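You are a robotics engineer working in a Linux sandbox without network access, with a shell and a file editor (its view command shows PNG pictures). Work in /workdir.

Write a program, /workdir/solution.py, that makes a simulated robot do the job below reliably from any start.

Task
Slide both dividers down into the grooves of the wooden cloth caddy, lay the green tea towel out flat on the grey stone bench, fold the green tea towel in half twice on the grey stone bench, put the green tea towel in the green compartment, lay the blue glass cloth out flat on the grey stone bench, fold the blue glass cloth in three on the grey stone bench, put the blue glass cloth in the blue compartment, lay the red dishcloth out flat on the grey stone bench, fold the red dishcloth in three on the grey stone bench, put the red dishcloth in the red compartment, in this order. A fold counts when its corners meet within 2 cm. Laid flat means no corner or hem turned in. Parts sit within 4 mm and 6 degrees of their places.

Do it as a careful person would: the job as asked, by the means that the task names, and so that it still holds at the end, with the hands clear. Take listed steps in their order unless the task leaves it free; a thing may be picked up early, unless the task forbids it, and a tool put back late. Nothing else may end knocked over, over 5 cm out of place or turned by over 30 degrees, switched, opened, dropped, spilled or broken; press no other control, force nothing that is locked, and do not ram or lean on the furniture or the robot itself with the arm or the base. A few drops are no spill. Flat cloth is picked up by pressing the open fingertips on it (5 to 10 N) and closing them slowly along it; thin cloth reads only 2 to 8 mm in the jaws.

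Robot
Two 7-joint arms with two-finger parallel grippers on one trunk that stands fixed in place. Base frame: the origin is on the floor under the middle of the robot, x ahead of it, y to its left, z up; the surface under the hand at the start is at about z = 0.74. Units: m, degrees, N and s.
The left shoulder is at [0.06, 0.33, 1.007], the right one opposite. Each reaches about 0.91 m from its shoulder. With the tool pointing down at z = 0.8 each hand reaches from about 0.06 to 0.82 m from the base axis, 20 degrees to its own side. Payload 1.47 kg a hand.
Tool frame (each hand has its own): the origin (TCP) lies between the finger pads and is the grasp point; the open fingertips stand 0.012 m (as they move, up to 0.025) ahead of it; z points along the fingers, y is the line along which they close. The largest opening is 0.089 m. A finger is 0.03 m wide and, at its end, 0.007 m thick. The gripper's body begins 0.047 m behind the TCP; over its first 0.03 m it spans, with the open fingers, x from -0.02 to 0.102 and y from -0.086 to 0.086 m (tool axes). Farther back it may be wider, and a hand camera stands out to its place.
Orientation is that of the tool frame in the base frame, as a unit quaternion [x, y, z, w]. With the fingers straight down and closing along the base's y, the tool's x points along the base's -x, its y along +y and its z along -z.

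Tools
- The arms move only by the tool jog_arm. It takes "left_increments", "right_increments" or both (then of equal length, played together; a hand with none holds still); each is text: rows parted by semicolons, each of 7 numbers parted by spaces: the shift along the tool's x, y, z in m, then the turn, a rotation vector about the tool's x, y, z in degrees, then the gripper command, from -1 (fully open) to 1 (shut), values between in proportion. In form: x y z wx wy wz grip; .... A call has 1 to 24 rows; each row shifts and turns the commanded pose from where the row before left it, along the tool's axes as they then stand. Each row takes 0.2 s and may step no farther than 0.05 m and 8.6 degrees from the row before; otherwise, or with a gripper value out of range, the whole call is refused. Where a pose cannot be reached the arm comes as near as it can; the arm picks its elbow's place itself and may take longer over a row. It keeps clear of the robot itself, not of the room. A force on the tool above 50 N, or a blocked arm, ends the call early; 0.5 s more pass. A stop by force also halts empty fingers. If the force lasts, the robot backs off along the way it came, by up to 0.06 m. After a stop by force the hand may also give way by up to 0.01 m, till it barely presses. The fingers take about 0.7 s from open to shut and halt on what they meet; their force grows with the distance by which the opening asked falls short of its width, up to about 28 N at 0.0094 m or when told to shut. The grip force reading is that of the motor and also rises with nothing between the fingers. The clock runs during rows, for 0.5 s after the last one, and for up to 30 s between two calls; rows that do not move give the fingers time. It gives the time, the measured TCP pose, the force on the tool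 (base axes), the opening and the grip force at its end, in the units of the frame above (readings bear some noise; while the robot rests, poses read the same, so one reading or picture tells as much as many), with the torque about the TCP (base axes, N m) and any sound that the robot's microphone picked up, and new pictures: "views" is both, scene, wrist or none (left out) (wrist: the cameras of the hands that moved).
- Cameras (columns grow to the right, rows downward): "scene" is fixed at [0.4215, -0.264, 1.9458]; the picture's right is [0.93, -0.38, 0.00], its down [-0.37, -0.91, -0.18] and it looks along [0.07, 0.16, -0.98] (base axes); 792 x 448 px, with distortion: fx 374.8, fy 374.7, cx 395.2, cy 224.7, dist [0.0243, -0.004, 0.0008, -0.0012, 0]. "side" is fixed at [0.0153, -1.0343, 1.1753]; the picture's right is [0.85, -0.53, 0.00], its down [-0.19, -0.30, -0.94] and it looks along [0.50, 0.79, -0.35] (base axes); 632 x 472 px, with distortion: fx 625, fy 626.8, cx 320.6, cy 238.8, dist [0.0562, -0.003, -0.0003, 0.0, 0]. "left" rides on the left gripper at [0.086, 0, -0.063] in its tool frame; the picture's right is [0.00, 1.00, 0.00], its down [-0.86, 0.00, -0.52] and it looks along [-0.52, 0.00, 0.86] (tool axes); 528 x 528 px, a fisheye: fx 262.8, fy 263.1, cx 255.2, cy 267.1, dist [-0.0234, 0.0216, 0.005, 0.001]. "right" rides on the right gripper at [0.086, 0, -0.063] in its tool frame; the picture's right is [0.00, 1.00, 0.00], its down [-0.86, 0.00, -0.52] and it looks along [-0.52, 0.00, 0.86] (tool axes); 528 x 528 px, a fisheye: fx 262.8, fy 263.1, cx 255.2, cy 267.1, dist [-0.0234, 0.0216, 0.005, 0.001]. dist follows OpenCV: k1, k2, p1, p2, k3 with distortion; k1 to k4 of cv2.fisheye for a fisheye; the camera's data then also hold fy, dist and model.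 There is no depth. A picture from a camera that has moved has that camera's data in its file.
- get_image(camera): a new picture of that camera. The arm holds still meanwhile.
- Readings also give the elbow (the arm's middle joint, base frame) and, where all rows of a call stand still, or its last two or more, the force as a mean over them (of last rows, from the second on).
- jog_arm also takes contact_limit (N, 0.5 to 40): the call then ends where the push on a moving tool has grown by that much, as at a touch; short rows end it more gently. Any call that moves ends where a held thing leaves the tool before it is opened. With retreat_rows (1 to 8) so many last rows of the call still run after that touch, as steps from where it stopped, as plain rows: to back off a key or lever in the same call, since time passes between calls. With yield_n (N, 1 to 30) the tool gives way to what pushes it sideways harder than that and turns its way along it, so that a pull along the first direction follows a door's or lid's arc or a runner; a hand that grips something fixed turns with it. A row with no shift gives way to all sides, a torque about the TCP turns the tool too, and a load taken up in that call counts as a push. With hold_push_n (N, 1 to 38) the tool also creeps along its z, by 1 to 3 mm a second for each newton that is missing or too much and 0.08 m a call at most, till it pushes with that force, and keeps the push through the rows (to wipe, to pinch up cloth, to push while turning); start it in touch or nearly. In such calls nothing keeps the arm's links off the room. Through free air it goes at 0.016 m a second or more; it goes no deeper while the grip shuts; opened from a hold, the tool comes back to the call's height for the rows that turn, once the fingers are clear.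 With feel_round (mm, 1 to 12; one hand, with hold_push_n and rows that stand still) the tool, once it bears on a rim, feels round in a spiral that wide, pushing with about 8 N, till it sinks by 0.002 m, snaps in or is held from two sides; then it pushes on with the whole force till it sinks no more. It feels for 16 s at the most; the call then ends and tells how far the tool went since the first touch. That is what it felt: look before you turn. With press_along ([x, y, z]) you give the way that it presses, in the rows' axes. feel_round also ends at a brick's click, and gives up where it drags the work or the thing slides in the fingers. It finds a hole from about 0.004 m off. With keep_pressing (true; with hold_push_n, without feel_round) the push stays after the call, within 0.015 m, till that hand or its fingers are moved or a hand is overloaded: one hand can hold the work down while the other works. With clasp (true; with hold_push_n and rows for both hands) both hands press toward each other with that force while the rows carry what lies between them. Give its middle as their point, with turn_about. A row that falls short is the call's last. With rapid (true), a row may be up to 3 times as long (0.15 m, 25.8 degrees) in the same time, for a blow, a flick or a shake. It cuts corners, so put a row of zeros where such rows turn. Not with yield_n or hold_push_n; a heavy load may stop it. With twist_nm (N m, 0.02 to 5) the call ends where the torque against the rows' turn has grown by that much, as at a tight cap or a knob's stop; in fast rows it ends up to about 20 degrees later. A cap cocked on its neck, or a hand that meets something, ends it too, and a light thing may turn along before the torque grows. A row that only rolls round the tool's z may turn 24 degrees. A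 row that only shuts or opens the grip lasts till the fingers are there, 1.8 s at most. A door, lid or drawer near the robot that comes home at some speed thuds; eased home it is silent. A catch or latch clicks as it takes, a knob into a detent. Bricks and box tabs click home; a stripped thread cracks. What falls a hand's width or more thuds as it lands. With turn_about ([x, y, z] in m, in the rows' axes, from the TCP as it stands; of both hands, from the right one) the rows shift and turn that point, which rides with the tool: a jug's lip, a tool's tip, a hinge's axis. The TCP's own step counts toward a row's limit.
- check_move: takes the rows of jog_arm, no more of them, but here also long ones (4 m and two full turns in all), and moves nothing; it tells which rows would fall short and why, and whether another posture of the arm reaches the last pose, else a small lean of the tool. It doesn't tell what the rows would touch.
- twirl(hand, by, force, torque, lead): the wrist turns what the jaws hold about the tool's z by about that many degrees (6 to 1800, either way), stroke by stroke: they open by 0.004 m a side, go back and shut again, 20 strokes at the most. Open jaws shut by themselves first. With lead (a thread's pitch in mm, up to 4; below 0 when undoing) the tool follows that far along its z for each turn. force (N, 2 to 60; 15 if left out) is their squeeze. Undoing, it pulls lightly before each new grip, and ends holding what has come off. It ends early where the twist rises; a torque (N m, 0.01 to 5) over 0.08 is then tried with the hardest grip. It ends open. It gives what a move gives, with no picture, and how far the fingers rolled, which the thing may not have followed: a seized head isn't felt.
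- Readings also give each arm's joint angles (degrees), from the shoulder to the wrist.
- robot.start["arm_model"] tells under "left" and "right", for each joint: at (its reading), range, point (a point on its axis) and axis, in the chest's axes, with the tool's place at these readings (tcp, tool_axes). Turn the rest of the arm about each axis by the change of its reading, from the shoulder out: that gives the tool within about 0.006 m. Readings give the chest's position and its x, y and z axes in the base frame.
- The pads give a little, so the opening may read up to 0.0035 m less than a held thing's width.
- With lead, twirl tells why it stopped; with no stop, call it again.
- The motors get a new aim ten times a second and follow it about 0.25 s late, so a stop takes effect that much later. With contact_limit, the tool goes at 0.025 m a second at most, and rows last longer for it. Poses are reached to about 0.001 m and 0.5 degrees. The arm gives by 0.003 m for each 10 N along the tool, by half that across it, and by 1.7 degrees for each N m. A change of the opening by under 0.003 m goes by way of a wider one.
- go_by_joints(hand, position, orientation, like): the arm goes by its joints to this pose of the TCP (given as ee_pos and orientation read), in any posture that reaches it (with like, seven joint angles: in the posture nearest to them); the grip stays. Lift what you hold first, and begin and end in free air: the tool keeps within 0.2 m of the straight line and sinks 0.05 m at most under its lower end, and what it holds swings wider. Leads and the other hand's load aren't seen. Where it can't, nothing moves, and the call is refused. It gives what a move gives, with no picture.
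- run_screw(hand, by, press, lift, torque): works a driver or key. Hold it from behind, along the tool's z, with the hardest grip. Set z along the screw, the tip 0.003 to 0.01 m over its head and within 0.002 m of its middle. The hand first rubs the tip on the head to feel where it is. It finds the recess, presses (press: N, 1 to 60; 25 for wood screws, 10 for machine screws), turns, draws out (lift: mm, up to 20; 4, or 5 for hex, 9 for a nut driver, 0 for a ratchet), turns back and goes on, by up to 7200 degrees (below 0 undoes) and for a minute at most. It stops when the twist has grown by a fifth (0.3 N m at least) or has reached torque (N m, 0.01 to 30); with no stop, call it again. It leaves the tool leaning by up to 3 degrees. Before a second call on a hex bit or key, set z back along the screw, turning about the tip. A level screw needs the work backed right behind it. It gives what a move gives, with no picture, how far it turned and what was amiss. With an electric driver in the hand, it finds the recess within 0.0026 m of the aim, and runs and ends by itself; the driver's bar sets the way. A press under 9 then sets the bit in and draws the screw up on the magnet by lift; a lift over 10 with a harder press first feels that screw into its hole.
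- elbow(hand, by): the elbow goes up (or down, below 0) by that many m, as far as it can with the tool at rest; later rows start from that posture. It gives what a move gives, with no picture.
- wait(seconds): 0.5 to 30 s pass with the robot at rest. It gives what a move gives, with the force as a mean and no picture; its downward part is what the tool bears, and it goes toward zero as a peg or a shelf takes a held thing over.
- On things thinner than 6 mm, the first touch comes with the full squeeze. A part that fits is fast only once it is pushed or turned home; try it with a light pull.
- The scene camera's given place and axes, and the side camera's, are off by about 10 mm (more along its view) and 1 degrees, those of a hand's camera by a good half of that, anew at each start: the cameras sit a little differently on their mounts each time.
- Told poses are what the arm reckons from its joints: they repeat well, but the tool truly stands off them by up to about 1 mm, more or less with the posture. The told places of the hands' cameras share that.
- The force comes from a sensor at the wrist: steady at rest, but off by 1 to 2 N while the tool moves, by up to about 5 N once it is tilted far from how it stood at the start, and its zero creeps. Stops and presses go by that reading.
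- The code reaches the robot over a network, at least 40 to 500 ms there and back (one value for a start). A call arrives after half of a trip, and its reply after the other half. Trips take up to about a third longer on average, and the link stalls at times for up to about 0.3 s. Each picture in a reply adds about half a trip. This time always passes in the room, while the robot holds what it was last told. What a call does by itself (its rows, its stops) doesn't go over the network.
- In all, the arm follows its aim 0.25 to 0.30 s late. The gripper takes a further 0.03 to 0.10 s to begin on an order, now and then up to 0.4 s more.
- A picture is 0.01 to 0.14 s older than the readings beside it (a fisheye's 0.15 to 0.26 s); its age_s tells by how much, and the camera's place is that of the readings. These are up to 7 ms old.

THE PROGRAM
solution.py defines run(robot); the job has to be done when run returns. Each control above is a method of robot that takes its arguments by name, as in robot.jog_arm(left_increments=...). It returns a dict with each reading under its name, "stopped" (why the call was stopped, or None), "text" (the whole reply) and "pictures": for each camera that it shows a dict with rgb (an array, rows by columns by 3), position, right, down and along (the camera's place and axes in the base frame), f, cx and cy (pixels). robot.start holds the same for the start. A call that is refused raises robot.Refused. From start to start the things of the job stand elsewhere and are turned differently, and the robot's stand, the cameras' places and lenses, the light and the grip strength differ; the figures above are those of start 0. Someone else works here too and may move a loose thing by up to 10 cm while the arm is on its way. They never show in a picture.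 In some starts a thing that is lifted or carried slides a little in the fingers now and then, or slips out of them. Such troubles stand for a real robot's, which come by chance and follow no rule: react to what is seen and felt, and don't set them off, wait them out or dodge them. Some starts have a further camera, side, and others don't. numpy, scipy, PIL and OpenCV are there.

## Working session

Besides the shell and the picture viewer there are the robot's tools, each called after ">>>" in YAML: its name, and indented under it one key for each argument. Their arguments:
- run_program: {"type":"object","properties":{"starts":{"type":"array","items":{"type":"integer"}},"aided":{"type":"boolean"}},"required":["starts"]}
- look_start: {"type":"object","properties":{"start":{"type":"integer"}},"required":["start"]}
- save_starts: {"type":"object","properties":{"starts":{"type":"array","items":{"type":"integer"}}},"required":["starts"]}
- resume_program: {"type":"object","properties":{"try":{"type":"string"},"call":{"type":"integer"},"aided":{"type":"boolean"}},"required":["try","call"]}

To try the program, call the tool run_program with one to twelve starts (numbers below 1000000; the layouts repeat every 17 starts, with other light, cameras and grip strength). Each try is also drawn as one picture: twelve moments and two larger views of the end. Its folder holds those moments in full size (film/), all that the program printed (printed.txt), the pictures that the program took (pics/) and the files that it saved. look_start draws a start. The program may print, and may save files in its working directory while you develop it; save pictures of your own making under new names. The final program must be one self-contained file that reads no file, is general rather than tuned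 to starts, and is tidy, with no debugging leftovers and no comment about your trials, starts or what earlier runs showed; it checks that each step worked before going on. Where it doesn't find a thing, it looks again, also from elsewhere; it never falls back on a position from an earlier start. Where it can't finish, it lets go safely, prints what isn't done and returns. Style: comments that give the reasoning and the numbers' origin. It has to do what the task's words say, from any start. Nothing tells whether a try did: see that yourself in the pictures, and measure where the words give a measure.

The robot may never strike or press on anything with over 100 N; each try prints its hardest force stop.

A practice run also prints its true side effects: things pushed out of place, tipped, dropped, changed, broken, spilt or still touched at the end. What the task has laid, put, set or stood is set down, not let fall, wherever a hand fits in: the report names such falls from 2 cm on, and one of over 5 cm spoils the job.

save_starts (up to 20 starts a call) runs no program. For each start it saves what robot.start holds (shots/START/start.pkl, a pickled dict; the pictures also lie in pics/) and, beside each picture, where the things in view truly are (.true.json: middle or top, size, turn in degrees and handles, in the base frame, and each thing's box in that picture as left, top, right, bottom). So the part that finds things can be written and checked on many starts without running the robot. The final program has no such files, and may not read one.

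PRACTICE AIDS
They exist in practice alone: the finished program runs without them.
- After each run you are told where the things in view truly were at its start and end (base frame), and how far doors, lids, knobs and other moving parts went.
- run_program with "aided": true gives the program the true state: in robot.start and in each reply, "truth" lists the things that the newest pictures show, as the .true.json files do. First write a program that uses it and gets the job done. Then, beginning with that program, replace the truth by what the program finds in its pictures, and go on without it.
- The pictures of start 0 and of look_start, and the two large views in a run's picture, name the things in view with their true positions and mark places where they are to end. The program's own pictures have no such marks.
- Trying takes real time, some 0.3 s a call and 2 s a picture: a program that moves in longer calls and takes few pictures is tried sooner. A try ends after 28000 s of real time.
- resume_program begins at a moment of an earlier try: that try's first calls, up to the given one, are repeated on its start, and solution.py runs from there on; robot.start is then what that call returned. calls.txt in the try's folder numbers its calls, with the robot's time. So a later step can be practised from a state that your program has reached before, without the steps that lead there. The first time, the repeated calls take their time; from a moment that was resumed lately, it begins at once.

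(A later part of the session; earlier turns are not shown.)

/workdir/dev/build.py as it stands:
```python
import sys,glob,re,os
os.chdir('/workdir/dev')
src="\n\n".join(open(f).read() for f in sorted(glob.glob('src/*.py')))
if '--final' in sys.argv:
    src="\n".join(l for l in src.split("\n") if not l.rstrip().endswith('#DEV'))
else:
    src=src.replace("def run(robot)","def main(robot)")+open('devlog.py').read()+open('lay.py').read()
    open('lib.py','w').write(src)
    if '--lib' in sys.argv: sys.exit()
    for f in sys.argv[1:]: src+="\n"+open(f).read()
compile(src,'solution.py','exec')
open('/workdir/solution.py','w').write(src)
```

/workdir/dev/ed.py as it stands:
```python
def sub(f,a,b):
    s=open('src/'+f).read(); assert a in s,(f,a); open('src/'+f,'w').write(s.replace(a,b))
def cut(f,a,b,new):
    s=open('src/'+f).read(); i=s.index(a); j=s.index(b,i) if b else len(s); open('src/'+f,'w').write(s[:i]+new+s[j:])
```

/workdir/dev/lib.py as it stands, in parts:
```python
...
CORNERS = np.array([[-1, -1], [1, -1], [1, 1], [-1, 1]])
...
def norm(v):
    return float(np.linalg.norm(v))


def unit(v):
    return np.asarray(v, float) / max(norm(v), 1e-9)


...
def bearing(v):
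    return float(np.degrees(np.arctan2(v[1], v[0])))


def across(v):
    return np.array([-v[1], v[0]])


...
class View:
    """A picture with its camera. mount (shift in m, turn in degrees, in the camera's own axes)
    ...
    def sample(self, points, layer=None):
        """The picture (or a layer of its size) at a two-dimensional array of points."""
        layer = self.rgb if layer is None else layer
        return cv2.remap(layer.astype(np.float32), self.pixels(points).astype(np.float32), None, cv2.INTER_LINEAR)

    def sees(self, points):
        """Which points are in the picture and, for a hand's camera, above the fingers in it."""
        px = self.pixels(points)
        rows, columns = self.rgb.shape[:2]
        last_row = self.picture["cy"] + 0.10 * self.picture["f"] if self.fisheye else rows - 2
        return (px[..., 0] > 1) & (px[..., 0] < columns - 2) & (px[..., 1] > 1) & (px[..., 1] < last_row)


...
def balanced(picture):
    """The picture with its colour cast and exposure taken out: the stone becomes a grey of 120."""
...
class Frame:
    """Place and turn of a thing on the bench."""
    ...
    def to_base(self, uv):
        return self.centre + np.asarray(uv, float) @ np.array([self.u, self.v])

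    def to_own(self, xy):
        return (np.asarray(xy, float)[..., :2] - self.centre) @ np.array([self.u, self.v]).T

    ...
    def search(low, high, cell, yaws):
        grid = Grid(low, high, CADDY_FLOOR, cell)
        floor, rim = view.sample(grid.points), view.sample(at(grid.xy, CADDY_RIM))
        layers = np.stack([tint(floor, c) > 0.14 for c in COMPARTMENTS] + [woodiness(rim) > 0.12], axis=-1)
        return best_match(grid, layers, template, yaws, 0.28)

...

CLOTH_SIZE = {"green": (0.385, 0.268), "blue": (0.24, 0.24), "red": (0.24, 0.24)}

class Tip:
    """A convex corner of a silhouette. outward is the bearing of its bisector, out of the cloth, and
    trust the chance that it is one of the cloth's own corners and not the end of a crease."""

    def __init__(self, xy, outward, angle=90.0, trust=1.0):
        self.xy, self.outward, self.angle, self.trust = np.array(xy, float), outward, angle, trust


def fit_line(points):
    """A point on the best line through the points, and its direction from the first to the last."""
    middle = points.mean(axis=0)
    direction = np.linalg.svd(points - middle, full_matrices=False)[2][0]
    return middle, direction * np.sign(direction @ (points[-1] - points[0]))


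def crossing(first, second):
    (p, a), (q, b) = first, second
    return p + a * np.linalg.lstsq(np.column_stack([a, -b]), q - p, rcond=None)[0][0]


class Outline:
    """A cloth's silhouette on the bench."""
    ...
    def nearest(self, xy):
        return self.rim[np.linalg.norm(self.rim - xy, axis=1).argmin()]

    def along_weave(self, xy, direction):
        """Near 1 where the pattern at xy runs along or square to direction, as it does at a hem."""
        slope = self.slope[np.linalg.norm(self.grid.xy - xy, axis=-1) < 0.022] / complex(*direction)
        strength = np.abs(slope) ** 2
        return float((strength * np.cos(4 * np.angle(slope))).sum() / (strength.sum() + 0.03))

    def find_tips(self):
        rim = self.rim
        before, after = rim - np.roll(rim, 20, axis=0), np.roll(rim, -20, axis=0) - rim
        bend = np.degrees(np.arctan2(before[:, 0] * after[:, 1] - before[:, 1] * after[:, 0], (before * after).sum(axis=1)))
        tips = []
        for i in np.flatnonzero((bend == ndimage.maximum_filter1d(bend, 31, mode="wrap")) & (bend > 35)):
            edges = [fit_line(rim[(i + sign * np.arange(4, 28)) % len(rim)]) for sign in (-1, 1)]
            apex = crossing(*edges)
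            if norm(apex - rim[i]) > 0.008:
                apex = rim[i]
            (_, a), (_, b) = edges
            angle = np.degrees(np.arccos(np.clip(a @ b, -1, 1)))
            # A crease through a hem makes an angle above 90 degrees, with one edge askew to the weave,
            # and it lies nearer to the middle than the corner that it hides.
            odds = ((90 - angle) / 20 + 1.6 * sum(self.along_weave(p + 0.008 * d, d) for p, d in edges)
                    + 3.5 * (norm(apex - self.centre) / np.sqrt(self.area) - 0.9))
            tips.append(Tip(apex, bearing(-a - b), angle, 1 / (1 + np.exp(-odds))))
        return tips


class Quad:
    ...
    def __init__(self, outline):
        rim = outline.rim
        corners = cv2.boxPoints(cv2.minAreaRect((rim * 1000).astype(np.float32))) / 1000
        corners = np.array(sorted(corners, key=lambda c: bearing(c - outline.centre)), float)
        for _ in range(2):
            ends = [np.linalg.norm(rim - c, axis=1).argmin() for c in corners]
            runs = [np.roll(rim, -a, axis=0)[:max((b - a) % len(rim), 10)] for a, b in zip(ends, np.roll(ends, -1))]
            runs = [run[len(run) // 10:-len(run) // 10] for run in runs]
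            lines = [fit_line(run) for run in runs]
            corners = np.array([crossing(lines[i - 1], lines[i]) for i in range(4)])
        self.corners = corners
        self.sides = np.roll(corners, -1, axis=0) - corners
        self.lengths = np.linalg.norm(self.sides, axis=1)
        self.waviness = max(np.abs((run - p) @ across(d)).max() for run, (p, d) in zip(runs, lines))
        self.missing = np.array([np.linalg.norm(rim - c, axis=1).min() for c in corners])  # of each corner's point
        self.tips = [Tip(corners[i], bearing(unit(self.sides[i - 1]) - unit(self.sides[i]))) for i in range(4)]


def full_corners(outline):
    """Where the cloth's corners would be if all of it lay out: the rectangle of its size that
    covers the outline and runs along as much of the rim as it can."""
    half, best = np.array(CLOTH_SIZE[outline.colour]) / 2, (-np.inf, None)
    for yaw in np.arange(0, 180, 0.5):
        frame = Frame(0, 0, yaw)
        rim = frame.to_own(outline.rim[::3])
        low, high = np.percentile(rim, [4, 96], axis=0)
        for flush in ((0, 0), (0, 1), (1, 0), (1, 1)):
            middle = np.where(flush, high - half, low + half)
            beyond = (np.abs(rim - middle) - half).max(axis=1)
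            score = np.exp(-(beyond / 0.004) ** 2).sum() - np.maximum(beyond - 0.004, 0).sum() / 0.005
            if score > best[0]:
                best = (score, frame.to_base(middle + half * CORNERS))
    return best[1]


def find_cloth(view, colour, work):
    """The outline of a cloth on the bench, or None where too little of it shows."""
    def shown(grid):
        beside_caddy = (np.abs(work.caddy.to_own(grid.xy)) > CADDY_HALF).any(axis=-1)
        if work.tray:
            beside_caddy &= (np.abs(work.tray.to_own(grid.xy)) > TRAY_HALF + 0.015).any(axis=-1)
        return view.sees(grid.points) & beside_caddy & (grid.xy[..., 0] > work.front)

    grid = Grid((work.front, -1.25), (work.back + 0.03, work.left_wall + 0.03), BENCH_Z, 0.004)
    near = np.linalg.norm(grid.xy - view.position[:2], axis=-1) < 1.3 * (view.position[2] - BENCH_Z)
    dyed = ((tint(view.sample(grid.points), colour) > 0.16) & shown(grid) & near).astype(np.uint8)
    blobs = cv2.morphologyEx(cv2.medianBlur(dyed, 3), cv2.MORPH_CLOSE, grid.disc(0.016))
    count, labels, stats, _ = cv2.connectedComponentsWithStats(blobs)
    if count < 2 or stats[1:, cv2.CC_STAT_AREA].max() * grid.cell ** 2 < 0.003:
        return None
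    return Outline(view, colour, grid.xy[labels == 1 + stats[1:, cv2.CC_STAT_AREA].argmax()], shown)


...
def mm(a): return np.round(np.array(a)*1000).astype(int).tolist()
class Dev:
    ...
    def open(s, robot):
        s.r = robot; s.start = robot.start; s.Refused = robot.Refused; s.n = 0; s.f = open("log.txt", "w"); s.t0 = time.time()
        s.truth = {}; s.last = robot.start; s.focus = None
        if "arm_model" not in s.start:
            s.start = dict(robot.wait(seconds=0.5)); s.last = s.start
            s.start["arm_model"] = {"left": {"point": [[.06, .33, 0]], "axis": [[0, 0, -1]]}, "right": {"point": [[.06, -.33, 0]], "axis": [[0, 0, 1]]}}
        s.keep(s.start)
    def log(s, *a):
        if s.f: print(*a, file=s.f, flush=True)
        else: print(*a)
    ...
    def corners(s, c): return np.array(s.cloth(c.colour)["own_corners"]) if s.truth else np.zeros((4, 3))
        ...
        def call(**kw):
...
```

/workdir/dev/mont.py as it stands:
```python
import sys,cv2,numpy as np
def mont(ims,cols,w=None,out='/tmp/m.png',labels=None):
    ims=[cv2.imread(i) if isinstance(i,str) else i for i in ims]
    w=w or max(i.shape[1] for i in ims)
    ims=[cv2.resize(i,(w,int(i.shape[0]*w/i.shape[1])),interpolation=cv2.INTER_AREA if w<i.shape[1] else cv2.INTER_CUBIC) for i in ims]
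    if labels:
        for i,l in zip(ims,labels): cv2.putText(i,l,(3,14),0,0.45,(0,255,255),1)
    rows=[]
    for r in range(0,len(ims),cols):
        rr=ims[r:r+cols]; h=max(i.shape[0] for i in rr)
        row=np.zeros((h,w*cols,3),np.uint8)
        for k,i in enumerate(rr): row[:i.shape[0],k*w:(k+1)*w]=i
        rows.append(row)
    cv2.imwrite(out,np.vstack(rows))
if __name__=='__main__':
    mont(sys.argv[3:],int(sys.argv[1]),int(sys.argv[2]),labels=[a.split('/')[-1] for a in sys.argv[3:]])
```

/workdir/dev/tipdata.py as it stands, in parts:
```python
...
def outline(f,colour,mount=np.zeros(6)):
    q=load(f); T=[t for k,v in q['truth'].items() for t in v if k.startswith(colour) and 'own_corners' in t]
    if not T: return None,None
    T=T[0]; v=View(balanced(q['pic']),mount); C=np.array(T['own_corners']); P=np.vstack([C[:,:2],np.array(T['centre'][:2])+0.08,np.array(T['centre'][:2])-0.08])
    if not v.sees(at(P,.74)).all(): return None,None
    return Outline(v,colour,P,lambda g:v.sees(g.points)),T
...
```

```bash
cd /workdir/dev; cat > stops.sh <<'E'
#!/bin/bash
for d in /workdir/runs/$1_start*; do grep -E -A2 "STOP " $d/log.txt | awk '/^#/{k=($0 !~ /changed by as much|left the tool/ && $0 ~ /STOP/)} k' | grep -vE '^--|!' | sed -E "s/ T \[[^]]*\]//; s/_increments//g; s/'//g; s/real.*STOP stopped in//; s/^#/${d##*start} #/" | cut -c1-150 | head -${2:-9}; done
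E
chmod +x stops.sh; ./stops.sh 026 12
```

```text
63 #162 jog_arm {left: 16, right: 16, hold_push_n: 3}  row 16 (right hand): the force on the tool passed its limit at 56 N (the readings are from afte
      l [0.5974, 0.2077, 0.7659] F [-5.3, -4.7, 1.9] gap 0.0 22.2 elb [0.26 0.28 1.22] [ 14  33  -2 106   8  44 -30]
      r [0.4067, -0.0557, 0.7761] F [4.6, 6.0, 0.6] gap 0.0 22.5 elb [ 0.15 -0.26  1.28] [ 33  12   5 141   0  20  73]
63 #177 jog_arm {left: 17, right: 17, hold_push_n: 3}  row 13 (right hand): the force on the tool passed its limit at 56 N (the readings are from afte
      l [0.4327, 0.2738, 0.7687] F [-0.5, -1.3, -1.1] gap 0.0 22.8 elb [0.14 0.31 1.29] [ 27   6 -18 151  11  21  17]
      r [0.508, -0.0058, 0.7665] F [0.8, -1.0, 1.7] gap 0.0008 21.3 elb [ 0.24 -0.25  1.23] [ 19  32  17 110  -8  38  18]
63 #216 jog_arm {left: 16, right: 16, hold_push_n: 3}  row 16 (right hand): the arm was blocked; the commanded pose is now the measured one
      l [0.4169, 0.3072, 0.7694] F [7.5, -13.8, 0.1] gap 0.0 22.4 elb [0.12 0.33 1.3 ] [ -1   2   4 156   7  19  24]
      r [0.5673, -0.0184, 0.7664] F [-7.8, 13.9, 0.2] gap 0.0 22.7 elb [ 0.29 -0.29  1.18] [  3  44  33  96 -24  48  11]
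63 #237 jog_arm {left: 16, right: 16, hold_push_n: 3}  row 11 (left hand): the force on the tool passed its limit at 57 N (the readings are from after
      l [0.5565, 0.2478, 0.7665] F [-0.8, 0.3, 1.4] gap 0.0 22.2 elb [0.23 0.31 1.25] [  6  26   3 119   3  38 -30]
      r [0.4124, 0.0274, 0.7742] F [0.9, 0.9, 0.5] gap 0.0 22.4 elb [ 0.2  -0.25  1.26] [ 24  23  20 126 -14  28  84]
68 #122 jog_arm {left: 24, right: 24}  row 22 (left hand): the arm was blocked (forearm on something outside); the commanded pose is now the measured 
      l [0.767, 0.3581, 0.8551] F [-0.2, 0.3, -0.2] gap 0.0399 0.0 elb [0.29 0.41 1.17] [-23  47  21  77  14  46 -65]
      r [0.4852, 0.2759, 0.8406] F [0.9, -0.5, -0.6] gap 0.0396 0.0 elb [ 0.24 -0.15  1.15] [ 41  52  21  70 -19  44   9]
68 #125 jog_arm {left: 22, right: 22}  row 20 (left hand): the arm was blocked (forearm on something outside); the commanded pose is now the measured 
      l [0.7727, 0.3711, 0.8456] F [-0.1, 0.5, 0.0] gap 0.0399 0.1 elb [0.28 0.41 1.19] [-24  42  21  91  31  24 -64]
      r [0.485, 0.2791, 0.8383] F [2.2, 0.2, -1.4] gap 0.0396 0.0 elb [ 0.23 -0.15  1.17] [ 44  47  15  82 -27  27  29]
68 #128 jog_arm {left: 22, right: 22}  row 20 (left hand): the arm was blocked; the commanded pose is now the measured one
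      l [0.7784, 0.3747, 0.8337] F [0.0, -0.5, 0.5] gap 0.0396 0.1 elb [0.29 0.42 1.18] [-26  46  24  89  31  24 -72]
      r [0.4839, 0.3122, 0.8372] F [2.3, 1.2, 0.9] gap 0.0396 0.1 elb [ 0.23 -0.13  1.15] [ 46  52  15  74 -27  28  24]
68 #131 jog_arm {left: 22, right: 22}  row 20 (left hand): the arm was blocked (forearm on something outside); the commanded pose is now the measured 
      l [0.7788, 0.3786, 0.8332] F [0.4, 0.1, 0.1] gap 0.0396 0.0 elb [0.29 0.42 1.18] [-26  46  23  89  31  24 -71]
      r [0.4871, 0.3086, 0.8312] F [1.8, 0.3, -0.9] gap 0.0396 0.2 elb [ 0.23 -0.13  1.15] [ 46  52  15  74 -27  28  25]
72 #219 jog_arm {left: 18, right: 18, hold_push_n: 3}  row 17 (left hand): the force on the tool passed its limit at 50 N (the readings are from after
      l [0.3728, 0.2454, 0.7656] F [0.2, -0.8, 1.1] gap 0.0 20.3 elb [0.1  0.32 1.3 ] [ 13  -2   2 161   1  18  71]
      r [0.6696, 0.0372, 0.7672] F [-0.2, -0.7, 0.9] gap 0.0 21.9 elb [ 0.32 -0.22  1.1 ] [ 20  63  21  57 -20  59 -16]
```

```bash
cd /workdir/dev
sed -n '/RESULT 197/,/RESULT 233/p' ../runs/026_start62/log.txt | grep -E "RESULT|LAYERS|PINCH|CREASE" | cut -c1-230; grep -E "RESULT 2[0-9][0-9]|LAYERS" ../runs/026_start62/log.txt | cut -c1-230; python3 mont.py 3 620 ../runs/026_start62/d02{15,22,33}*.jpg
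```

```text
RESULT 204 before [244, 238, -7, -3] z [2, 0, 0, 5] len [238, 230, 241, 243]  C [[119, 126], [-125, 116], [-105, -127], [133, -113]]
RESULT 215 fold80x240 [79, 89, 2, 0] z [18, 0, 0, 2] len [96, 242, 75, 244] excess [22, 9] fill 1.12 {'zgap': 0.034, 'more': 0, 'top': 0.045} C [[42, 124], [-37, 120], [-36, -120], [53, -118]]
RESULT 222 slid [77, 89, 3, 0] z [13, 0, 0, 3] len [104, 244, 79, 245] {'how': 'H'} C [[44, 126], [-33, 122], [-36, -120], [53, -119]]
LAYERS 3 try 0 0.056 0 {'r': (6.7, 1)}
RESULT 233 stowed [79, 86, 31, -32] z [12, 0, 0, 0] {'gap': 0.056, 'hump': 0} C [[-111, 43], [-77, -36], [70, -34], [99, 53]] 0.786
```

View /tmp/m.png

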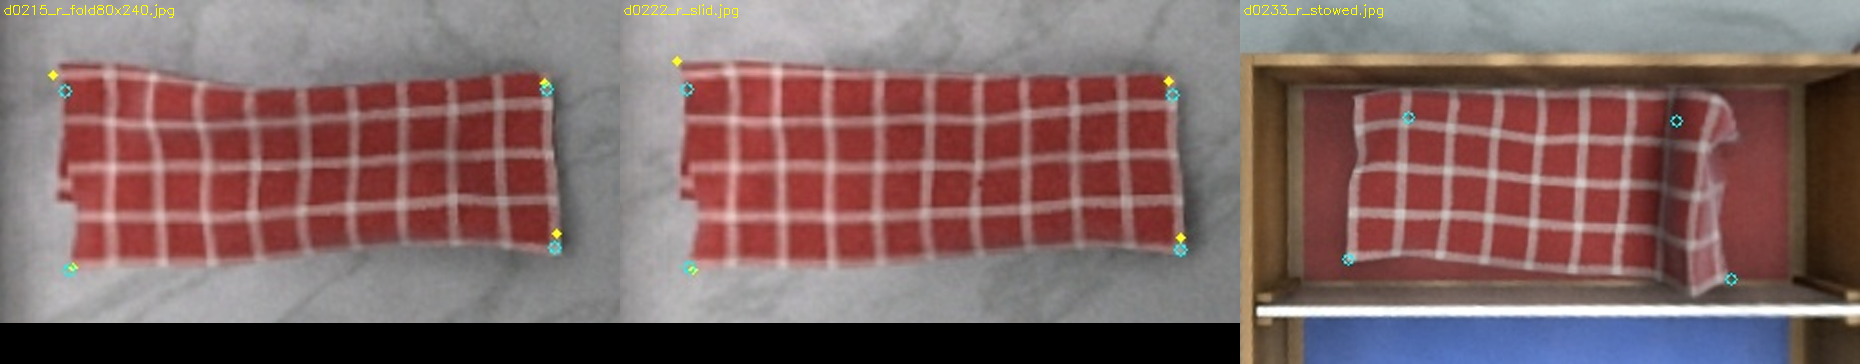

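```bash
cd /workdir/dev; cat tipdata.py | head -30; cat > pat.py <<'E'
from lib import *
import glob
def load(f):
    d=pickle.load(open(f,'rb')); d['pic']['rgb']=cv2.imdecode(d['pic']['rgb'],1)[...,::-1].copy(); cam=f.split('_')[-1][:-4]
    return View(balanced(d['pic']),d['mount'][cam]),d['truth']
def true(T,col): return [t for k,v in T.items() for t in v if k.startswith(col) and 'own_corners' in t][0]
if __name__=='__main__':
    ims=[]
    for f,col in (('026_start62/p0197','red'),('026_start71/p0171','red'),('026_start69/p0145','blue'),('026_start63/p0150','green'),('013_start60/p0114','green')):
        v,T=load(f'../runs/{f}_left.pkl'); C=np.array(true(T,col)['own_corners']); L=[norm(C[i]-C[(i+1)%4]) for i in range(4)]; print(col,mm(L))
        a,b=(np.arange(-10,n+10,0.5)/n for n in (round(500*(L[0]+L[2])),round(500*(L[1]+L[3])))); a,b=a[:,None,None],b[None,:,None]
        P=C[0]*(1-a)*(1-b)+C[1]*a*(1-b)+C[2]*a*b+C[3]*(1-a)*b; P[...,2]=.742
        ims.append(np.clip(v.sample(P)*1.2,0,255).astype(np.uint8)[...,::-1].copy())
    H=max(i.shape[0] for i in ims); ims=[np.pad(i,((0,H-i.shape[0]),(0,0),(0,0))) for i in ims]; A,B=np.hstack(ims[:3]),np.hstack(ims[3:]); W=max(A.shape[1],B.shape[1])
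    cv2.imwrite('/tmp/m.png',np.vstack([np.pad(x,((0,0),(0,W-x.shape[1]),(0,0))) for x in (A,B)]))
E
python3 pat.py
```

```text
from lib import *
import glob,pickle,sys,re
class W:
    class caddy:
        @staticmethod
        def to_own(xy): return xy*0+9
    tray=None
def load(f):
    q=pickle.load(open(f,'rb')); q['pic']['rgb']=cv2.imdecode(q['pic']['rgb'],1)[...,::-1].copy(); return q
def outline(f,colour,mount=np.zeros(6)):
    q=load(f); T=[t for k,v in q['truth'].items() for t in v if k.startswith(colour) and 'own_corners' in t]
    if not T: return None,None
    T=T[0]; v=View(balanced(q['pic']),mount); C=np.array(T['own_corners']); P=np.vstack([C[:,:2],np.array(T['centre'][:2])+0.08,np.array(T['centre'][:2])-0.08])
    if not v.sees(at(P,.74)).all(): return None,None
    return Outline(v,colour,P,lambda g:v.sees(g.points)),T
if __name__=='__main__':
    X=[];Y=[]
    for f in sorted(sum((glob.glob(f'../runs/{r}_*/d*.jpg') for r in sys.argv[1:]),[])):
        m=re.match(r'(.*)/d(\d+)_(red|green|blue)',f); g=glob.glob(f'{m[1]}/p{m[2]}_*.pkl')
        if not g: continue
        o,T=outline(g[0],m[3])
        if o is None or T['lies_open']>0.85: continue
        C=np.array(T["own_corners"]); e=o.view.position; S=e[:2]+(C[:,:2]-e[:2])*((e[2]-0.743)/(e[2]-C[:,2]))[:,None]
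        for t in o.tips: X.append(t.f); Y.append(np.linalg.norm(S-t.xy,axis=1).min()<0.02)
    X=np.array(X);Y=np.array(Y); np.savez('/tmp/tips.npz',X=X,Y=Y); print(len(Y),Y.mean())
    for j,n in enumerate('angle blunt amin amax far'.split()):
        e=np.quantile(X[:,j],np.linspace(0,1,9)); print(n,' '.join(f"{a:.3g}:{Y[(X[:,j]>=a)&(X[:,j]<=b)].mean():.2f}" for a,b in zip(e,e[1:])))
    from scipy.optimize import minimize
    F=np.column_stack([np.ones(len(Y)),(X[:,0]-90)/10,np.minimum(X[:,1],.01)*1000,X[:,2],X[:,3],X[:,4]])
    for cols in ([0,1],[0,1,3],[0,1,3,4],[0,1,2,3,4],[0,1,2,3,4,5]):
red [245, 243, 238, 241]
red [241, 240, 238, 246]
blue [235, 241, 236, 242]
green [257, 388, 274, 387]
green [267, 385, 244, 383]
```

View /tmp/m.png

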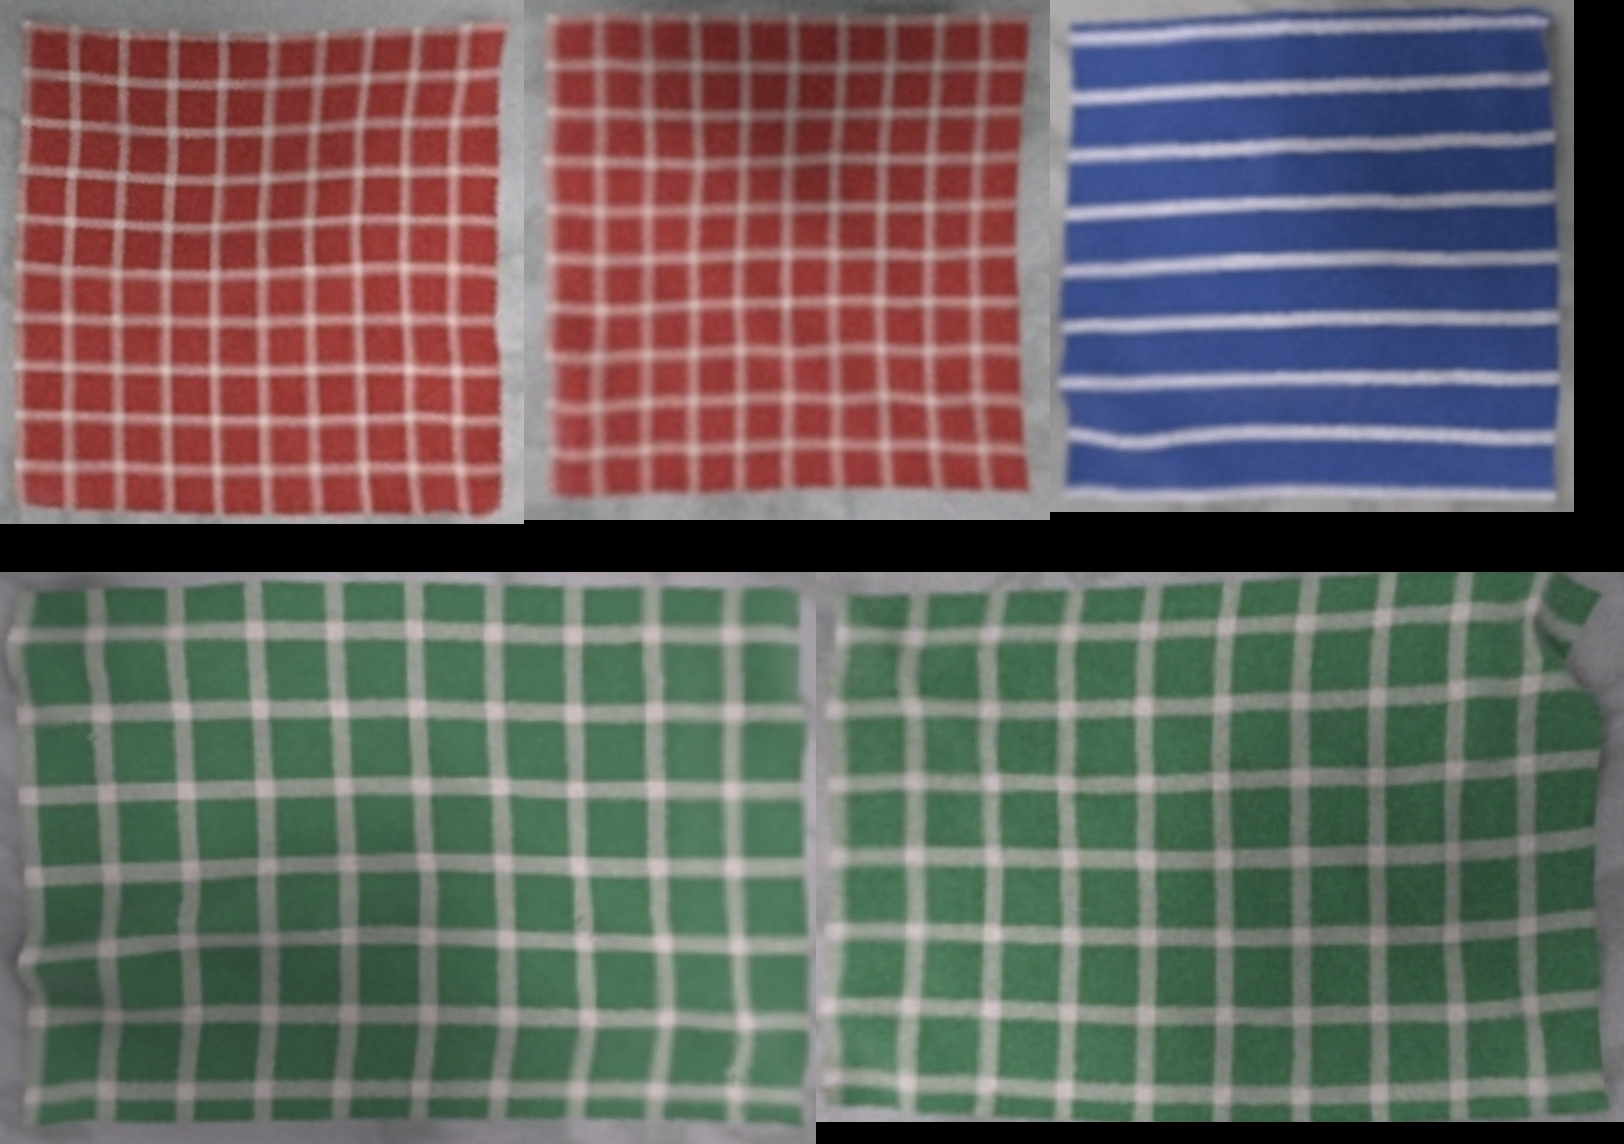

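```bash
cd /workdir/dev; python3 - <<'E'
import re,numpy as np
WALL=[.544,.544,.544,.544,.594,.594,.494,.544,.544,.544,.544,.494,.494,.594,.494,.494,.544]
Z={}
for s in range(61,73):
    m=[];call=''
    for l in open(f'../runs/026_start{s}/log.txt'):
        if l[0]=='#': call=l
        elif re.match(r'\s+[lr] \[',l):
            if l.split()[0]=='l':
                e=np.array(re.search(r'elb \[(.*?)\]',l)[1].split(),float); q=np.array(re.findall(r'\[([^\[]*)\]\s*$',l)[0].split(),float); m.append((round(WALL[s%17]-e[1],3),call.split()[0],int(q[2])))
            k=re.search(r"increments': 4, 'hold_push_n': (\d+)",call)
            if k:
                p=eval(re.search(r'\[.*?\]',l)[0]); F=eval(re.search(r'F (\[.*?\])',l)[1]); g=float(re.search(r'gap ([-\d.]+)',l)[1]); Z.setdefault((int(k[1]),round(g,2)),[]).append((p[2],F[2]))
    print(s,[(float(a),b,c) for a,b,c in sorted(m)[:3]], np.mean([a<.19 for a,_,_ in m]).round(2))
for k,v in sorted(Z.items()):
    v=np.array(v)
    if len(v)>5: print(k,len(v),np.percentile(v[:,0],[10,50,90]).round(4),np.percentile(v[:,1],[10,50,90]).round(1))
E
```

```text
61 [(0.134, '#100', 13), (0.134, '#101', 13), (0.134, '#102', 13)] 0.11
62 [(0.144, '#100', 3), (0.144, '#191', 31), (0.144, '#192', 30)] 0.44
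63 [(0.134, '#100', 11), (0.134, '#101', 11), (0.134, '#102', 11)] 0.53
64 [(0.214, '#93', 4), (0.214, '#94', 4), (0.214, '#95', 4)] 0.0
65 [(0.124, '#191', -9), (0.134, '#106', 12), (0.134, '#107', 12)] 0.46
66 [(0.134, '#86', 11), (0.134, '#87', 11), (0.134, '#88', 11)] 0.39
67 [(0.134, '#150', -32), (0.134, '#151', -34), (0.134, '#152', -33)] 0.1
68 [(0.124, '#128', 24), (0.124, '#131', 23), (0.134, '#122', 21)] 0.2
69 [(0.184, '#172', -29), (0.184, '#210', -5), (0.184, '#211', -6)] 0.06
70 [(0.124, '#177', 31), (0.124, '#178', 31), (0.134, '#176', 32)] 0.16
71 [(0.184, '#105', -4), (0.184, '#106', -5), (0.184, '#107', -4)] 0.02
72 [(0.204, '#125', 9), (0.204, '#131', 19), (0.204, '#132', 19)] 0.0
(2, 0.0) 24 [0.8269 0.8277 0.8283] [-0.8 -0.4  0.6]
(3, 0.0) 90 [0.7656 0.7663 0.7672] [-0.1  0.7  2.9]
(5, 0.08) 44 [0.756  0.757  0.7574] [4.6 5.6 6.3]
(8, 0.04) 139 [0.7653 0.7662 0.7694] [6.  7.6 9.1]
(8, 0.05) 8 [0.7643 0.765  0.7666] [6.8 8.  9.3]
```

```bash
cd /workdir/dev; python3 - <<'E'
from ed import sub,cut
sub('d_outline.py','''CLOTH_SIZE = {"green": (0.385, 0.268), "blue": (0.24, 0.24), "red": (0.24, 0.24)}''',
'''CLOTH_SIZE = {"green": (0.384, 0.27), "blue": (0.239, 0.239), "red": (0.238, 0.238)}  # without white hems''')
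sub('d_outline.py','''    trust the chance that it is one of the cloth's own corners and not the end of a crease."""

    def __init__(self, xy, outward, angle=90.0, trust=1.0):
        self.xy, self.outward, self.angle, self.trust = np.array(xy, float), outward, angle, trust
''','''    trust the chance that it is one of the cloth's own corners and not the end of a crease.
    clean is near 1 where it also lies open: square, and with the weave along both edges."""

    def __init__(self, xy, outward, trust=1.0, clean=1.0):
        self.xy, self.outward, self.trust, self.clean = np.array(xy, float), outward, trust, clean
''')
sub('d_outline.py','''            odds = ((90 - angle) / 20 + 1.6 * sum(self.along_weave(p + 0.008 * d, d) for p, d in edges)
                    + 3.5 * (norm(apex - self.centre) / np.sqrt(self.area) - 0.9))
            tips.append(Tip(apex, bearing(-a - b), angle, 1 / (1 + np.exp(-odds))))''','''            weave = [self.along_weave(p + 0.008 * d, d) for p, d in edges]
            odds = (90 - angle) / 20 + 1.6 * sum(weave) + 3.5 * (norm(apex - self.centre) / np.sqrt(self.area) - 0.9)
            clean = np.exp(-((angle - 90) / 20) ** 2) * np.clip(min(weave) / 0.7, 0, 1)
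            tips.append(Tip(apex, bearing(-a - b), 1 / (1 + np.exp(-odds)), clean))''')
sub('d_outline.py','''        self.waviness = max(np.abs((run - p) @ across(d)).max() for run, (p, d) in zip(runs, lines))
        self.missing = np.array([np.linalg.norm(rim - c, axis=1).min() for c in corners])  # of each corner's point
        self.tips = [Tip(corners[i], bearing(unit(self.sides[i - 1]) - unit(self.sides[i]))) for i in range(4)]
''','')
cut('d_outline.py','def full_corners(outline):','def find_cloth','''class Spread:
    """What an outline lacks of the whole cloth lying out."""

    def __init__(self, outline):
        rim = outline.rim
        self.corners = self.full_corners(outline)
        self.fill = outline.area / np.prod(CLOTH_SIZE[outline.colour])
        ends = [np.linalg.norm(rim - c, axis=1).argmin() for c in self.corners]
        self.shown = rim[ends]
        self.missing = np.linalg.norm(self.corners - self.shown, axis=1)
        self.hems = np.roll(self.corners, -1, axis=0) - self.corners
        # A limp cloth lies a little askew, so each corner is judged by its own two hems.
        points = np.array([crossing(*(fit_line(rim[(end + sign * np.arange(16, 56)) % len(rim)]) for sign in (-1, 1))) for end in ends])
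        self.blunt = np.array([norm(p - outline.nearest(p)) for p in points])
        self.short = np.linalg.norm(self.hems, axis=1) - np.linalg.norm(np.roll(points, -1, axis=0) - points, axis=1)
        self.opened = self.fill > 0.72 and self.missing.max() < 0.1
        # The narrowest flap that stays turned in is 15 mm wide, and as a dog's ear 10 mm deep.
        self.flat = self.fill > 0.93 and self.blunt.max() < 0.0065 and self.short.max() < 0.012

    @staticmethod
    def full_corners(outline):
        """The rectangle of the cloth's size that covers the outline and runs along as much of the rim as it can."""
        half, best = np.array(CLOTH_SIZE[outline.colour]) / 2, (-np.inf, None)
        for yaw in np.arange(0, 180, 0.5):
            frame = Frame(0, 0, yaw)
            rim = frame.to_own(outline.rim[::3])
            low, high = np.percentile(rim, [4, 96], axis=0)
            for flush in ((0, 0), (0, 1), (1, 0), (1, 1)):
                middle = np.where(flush, high - half, low + half)
                beyond = (np.abs(rim - middle) - half).max(axis=1)
                score = np.exp(-(beyond / 0.004) ** 2).sum() - np.maximum(beyond - 0.004, 0).sum() / 0.005
                if score > best[0]:
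                    best = (score, frame.to_base(middle + half * CORNERS))
        return best[1]


''')
E
python3 build.py --lib; cat > flatset.py <<'E'
from lib import *
from pat import load,true
from mont import mont
import glob,sys
def states(runs,lo,hi=2):
    for f in sorted(sum((glob.glob(f'../runs/{r}_*/d*.jpg') for r in runs),[])):
        m=re.match(r'(.*)/d(\d+)_(r|g|b)(ed|reen|lue)?\.jpg',f)
        g=m and glob.glob(f'{m[1]}/p{m[2]}_left.pkl')
        if not g: continue
        col=dict(r='red',g='green',b='blue')[m[3]]; d=pickle.load(open(g[0],'rb'))
        try: T=true(d['truth'],col)
        except IndexError: continue
        if not lo<=T['lies_open']<hi or not d.get('mount'): continue
        v,_=load(g[0]); P=np.vstack([np.array(T['own_corners'])[:,:2],np.array(T['corners'])[:,:2]])
        yield m[1][-2:]+':'+m[2][1:],Outline(v,col,P,lambda g:v.sees(g.points)),T
if __name__=='__main__':
    R=[]
    for name,o,T in states(sys.argv[1:],0.88):
        s=Spread(o); im=np.ascontiguousarray(np.clip(o.rgb*1.25,0,255).astype(np.uint8)[...,::-1]); n=max(im.shape[:2]); im=np.pad(im,((0,n-im.shape[0]),(0,n-im.shape[1]),(0,0)))
        for c in T['own_corners']: cv2.circle(im,tuple(int(v) for v in ((c[:2]-o.grid.low)*1000)[::-1]),3,(255,255,0),1)
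        R.append((max(s.blunt.max()/.0065,s.short.max()/.012),im,f"{name} {'FLAT' if s.flat else ''} {s.fill:.2f} b{s.blunt.max()*1000:.0f} s{s.short.max()*1000:.0f}"))
    R.sort(key=lambda r:r[0]); R=R[:40]; mont([r[1] for r in R],8,240,labels=[r[2] for r in R])
E
python3 flatset.py 013 026
```

```text
(no output)
```

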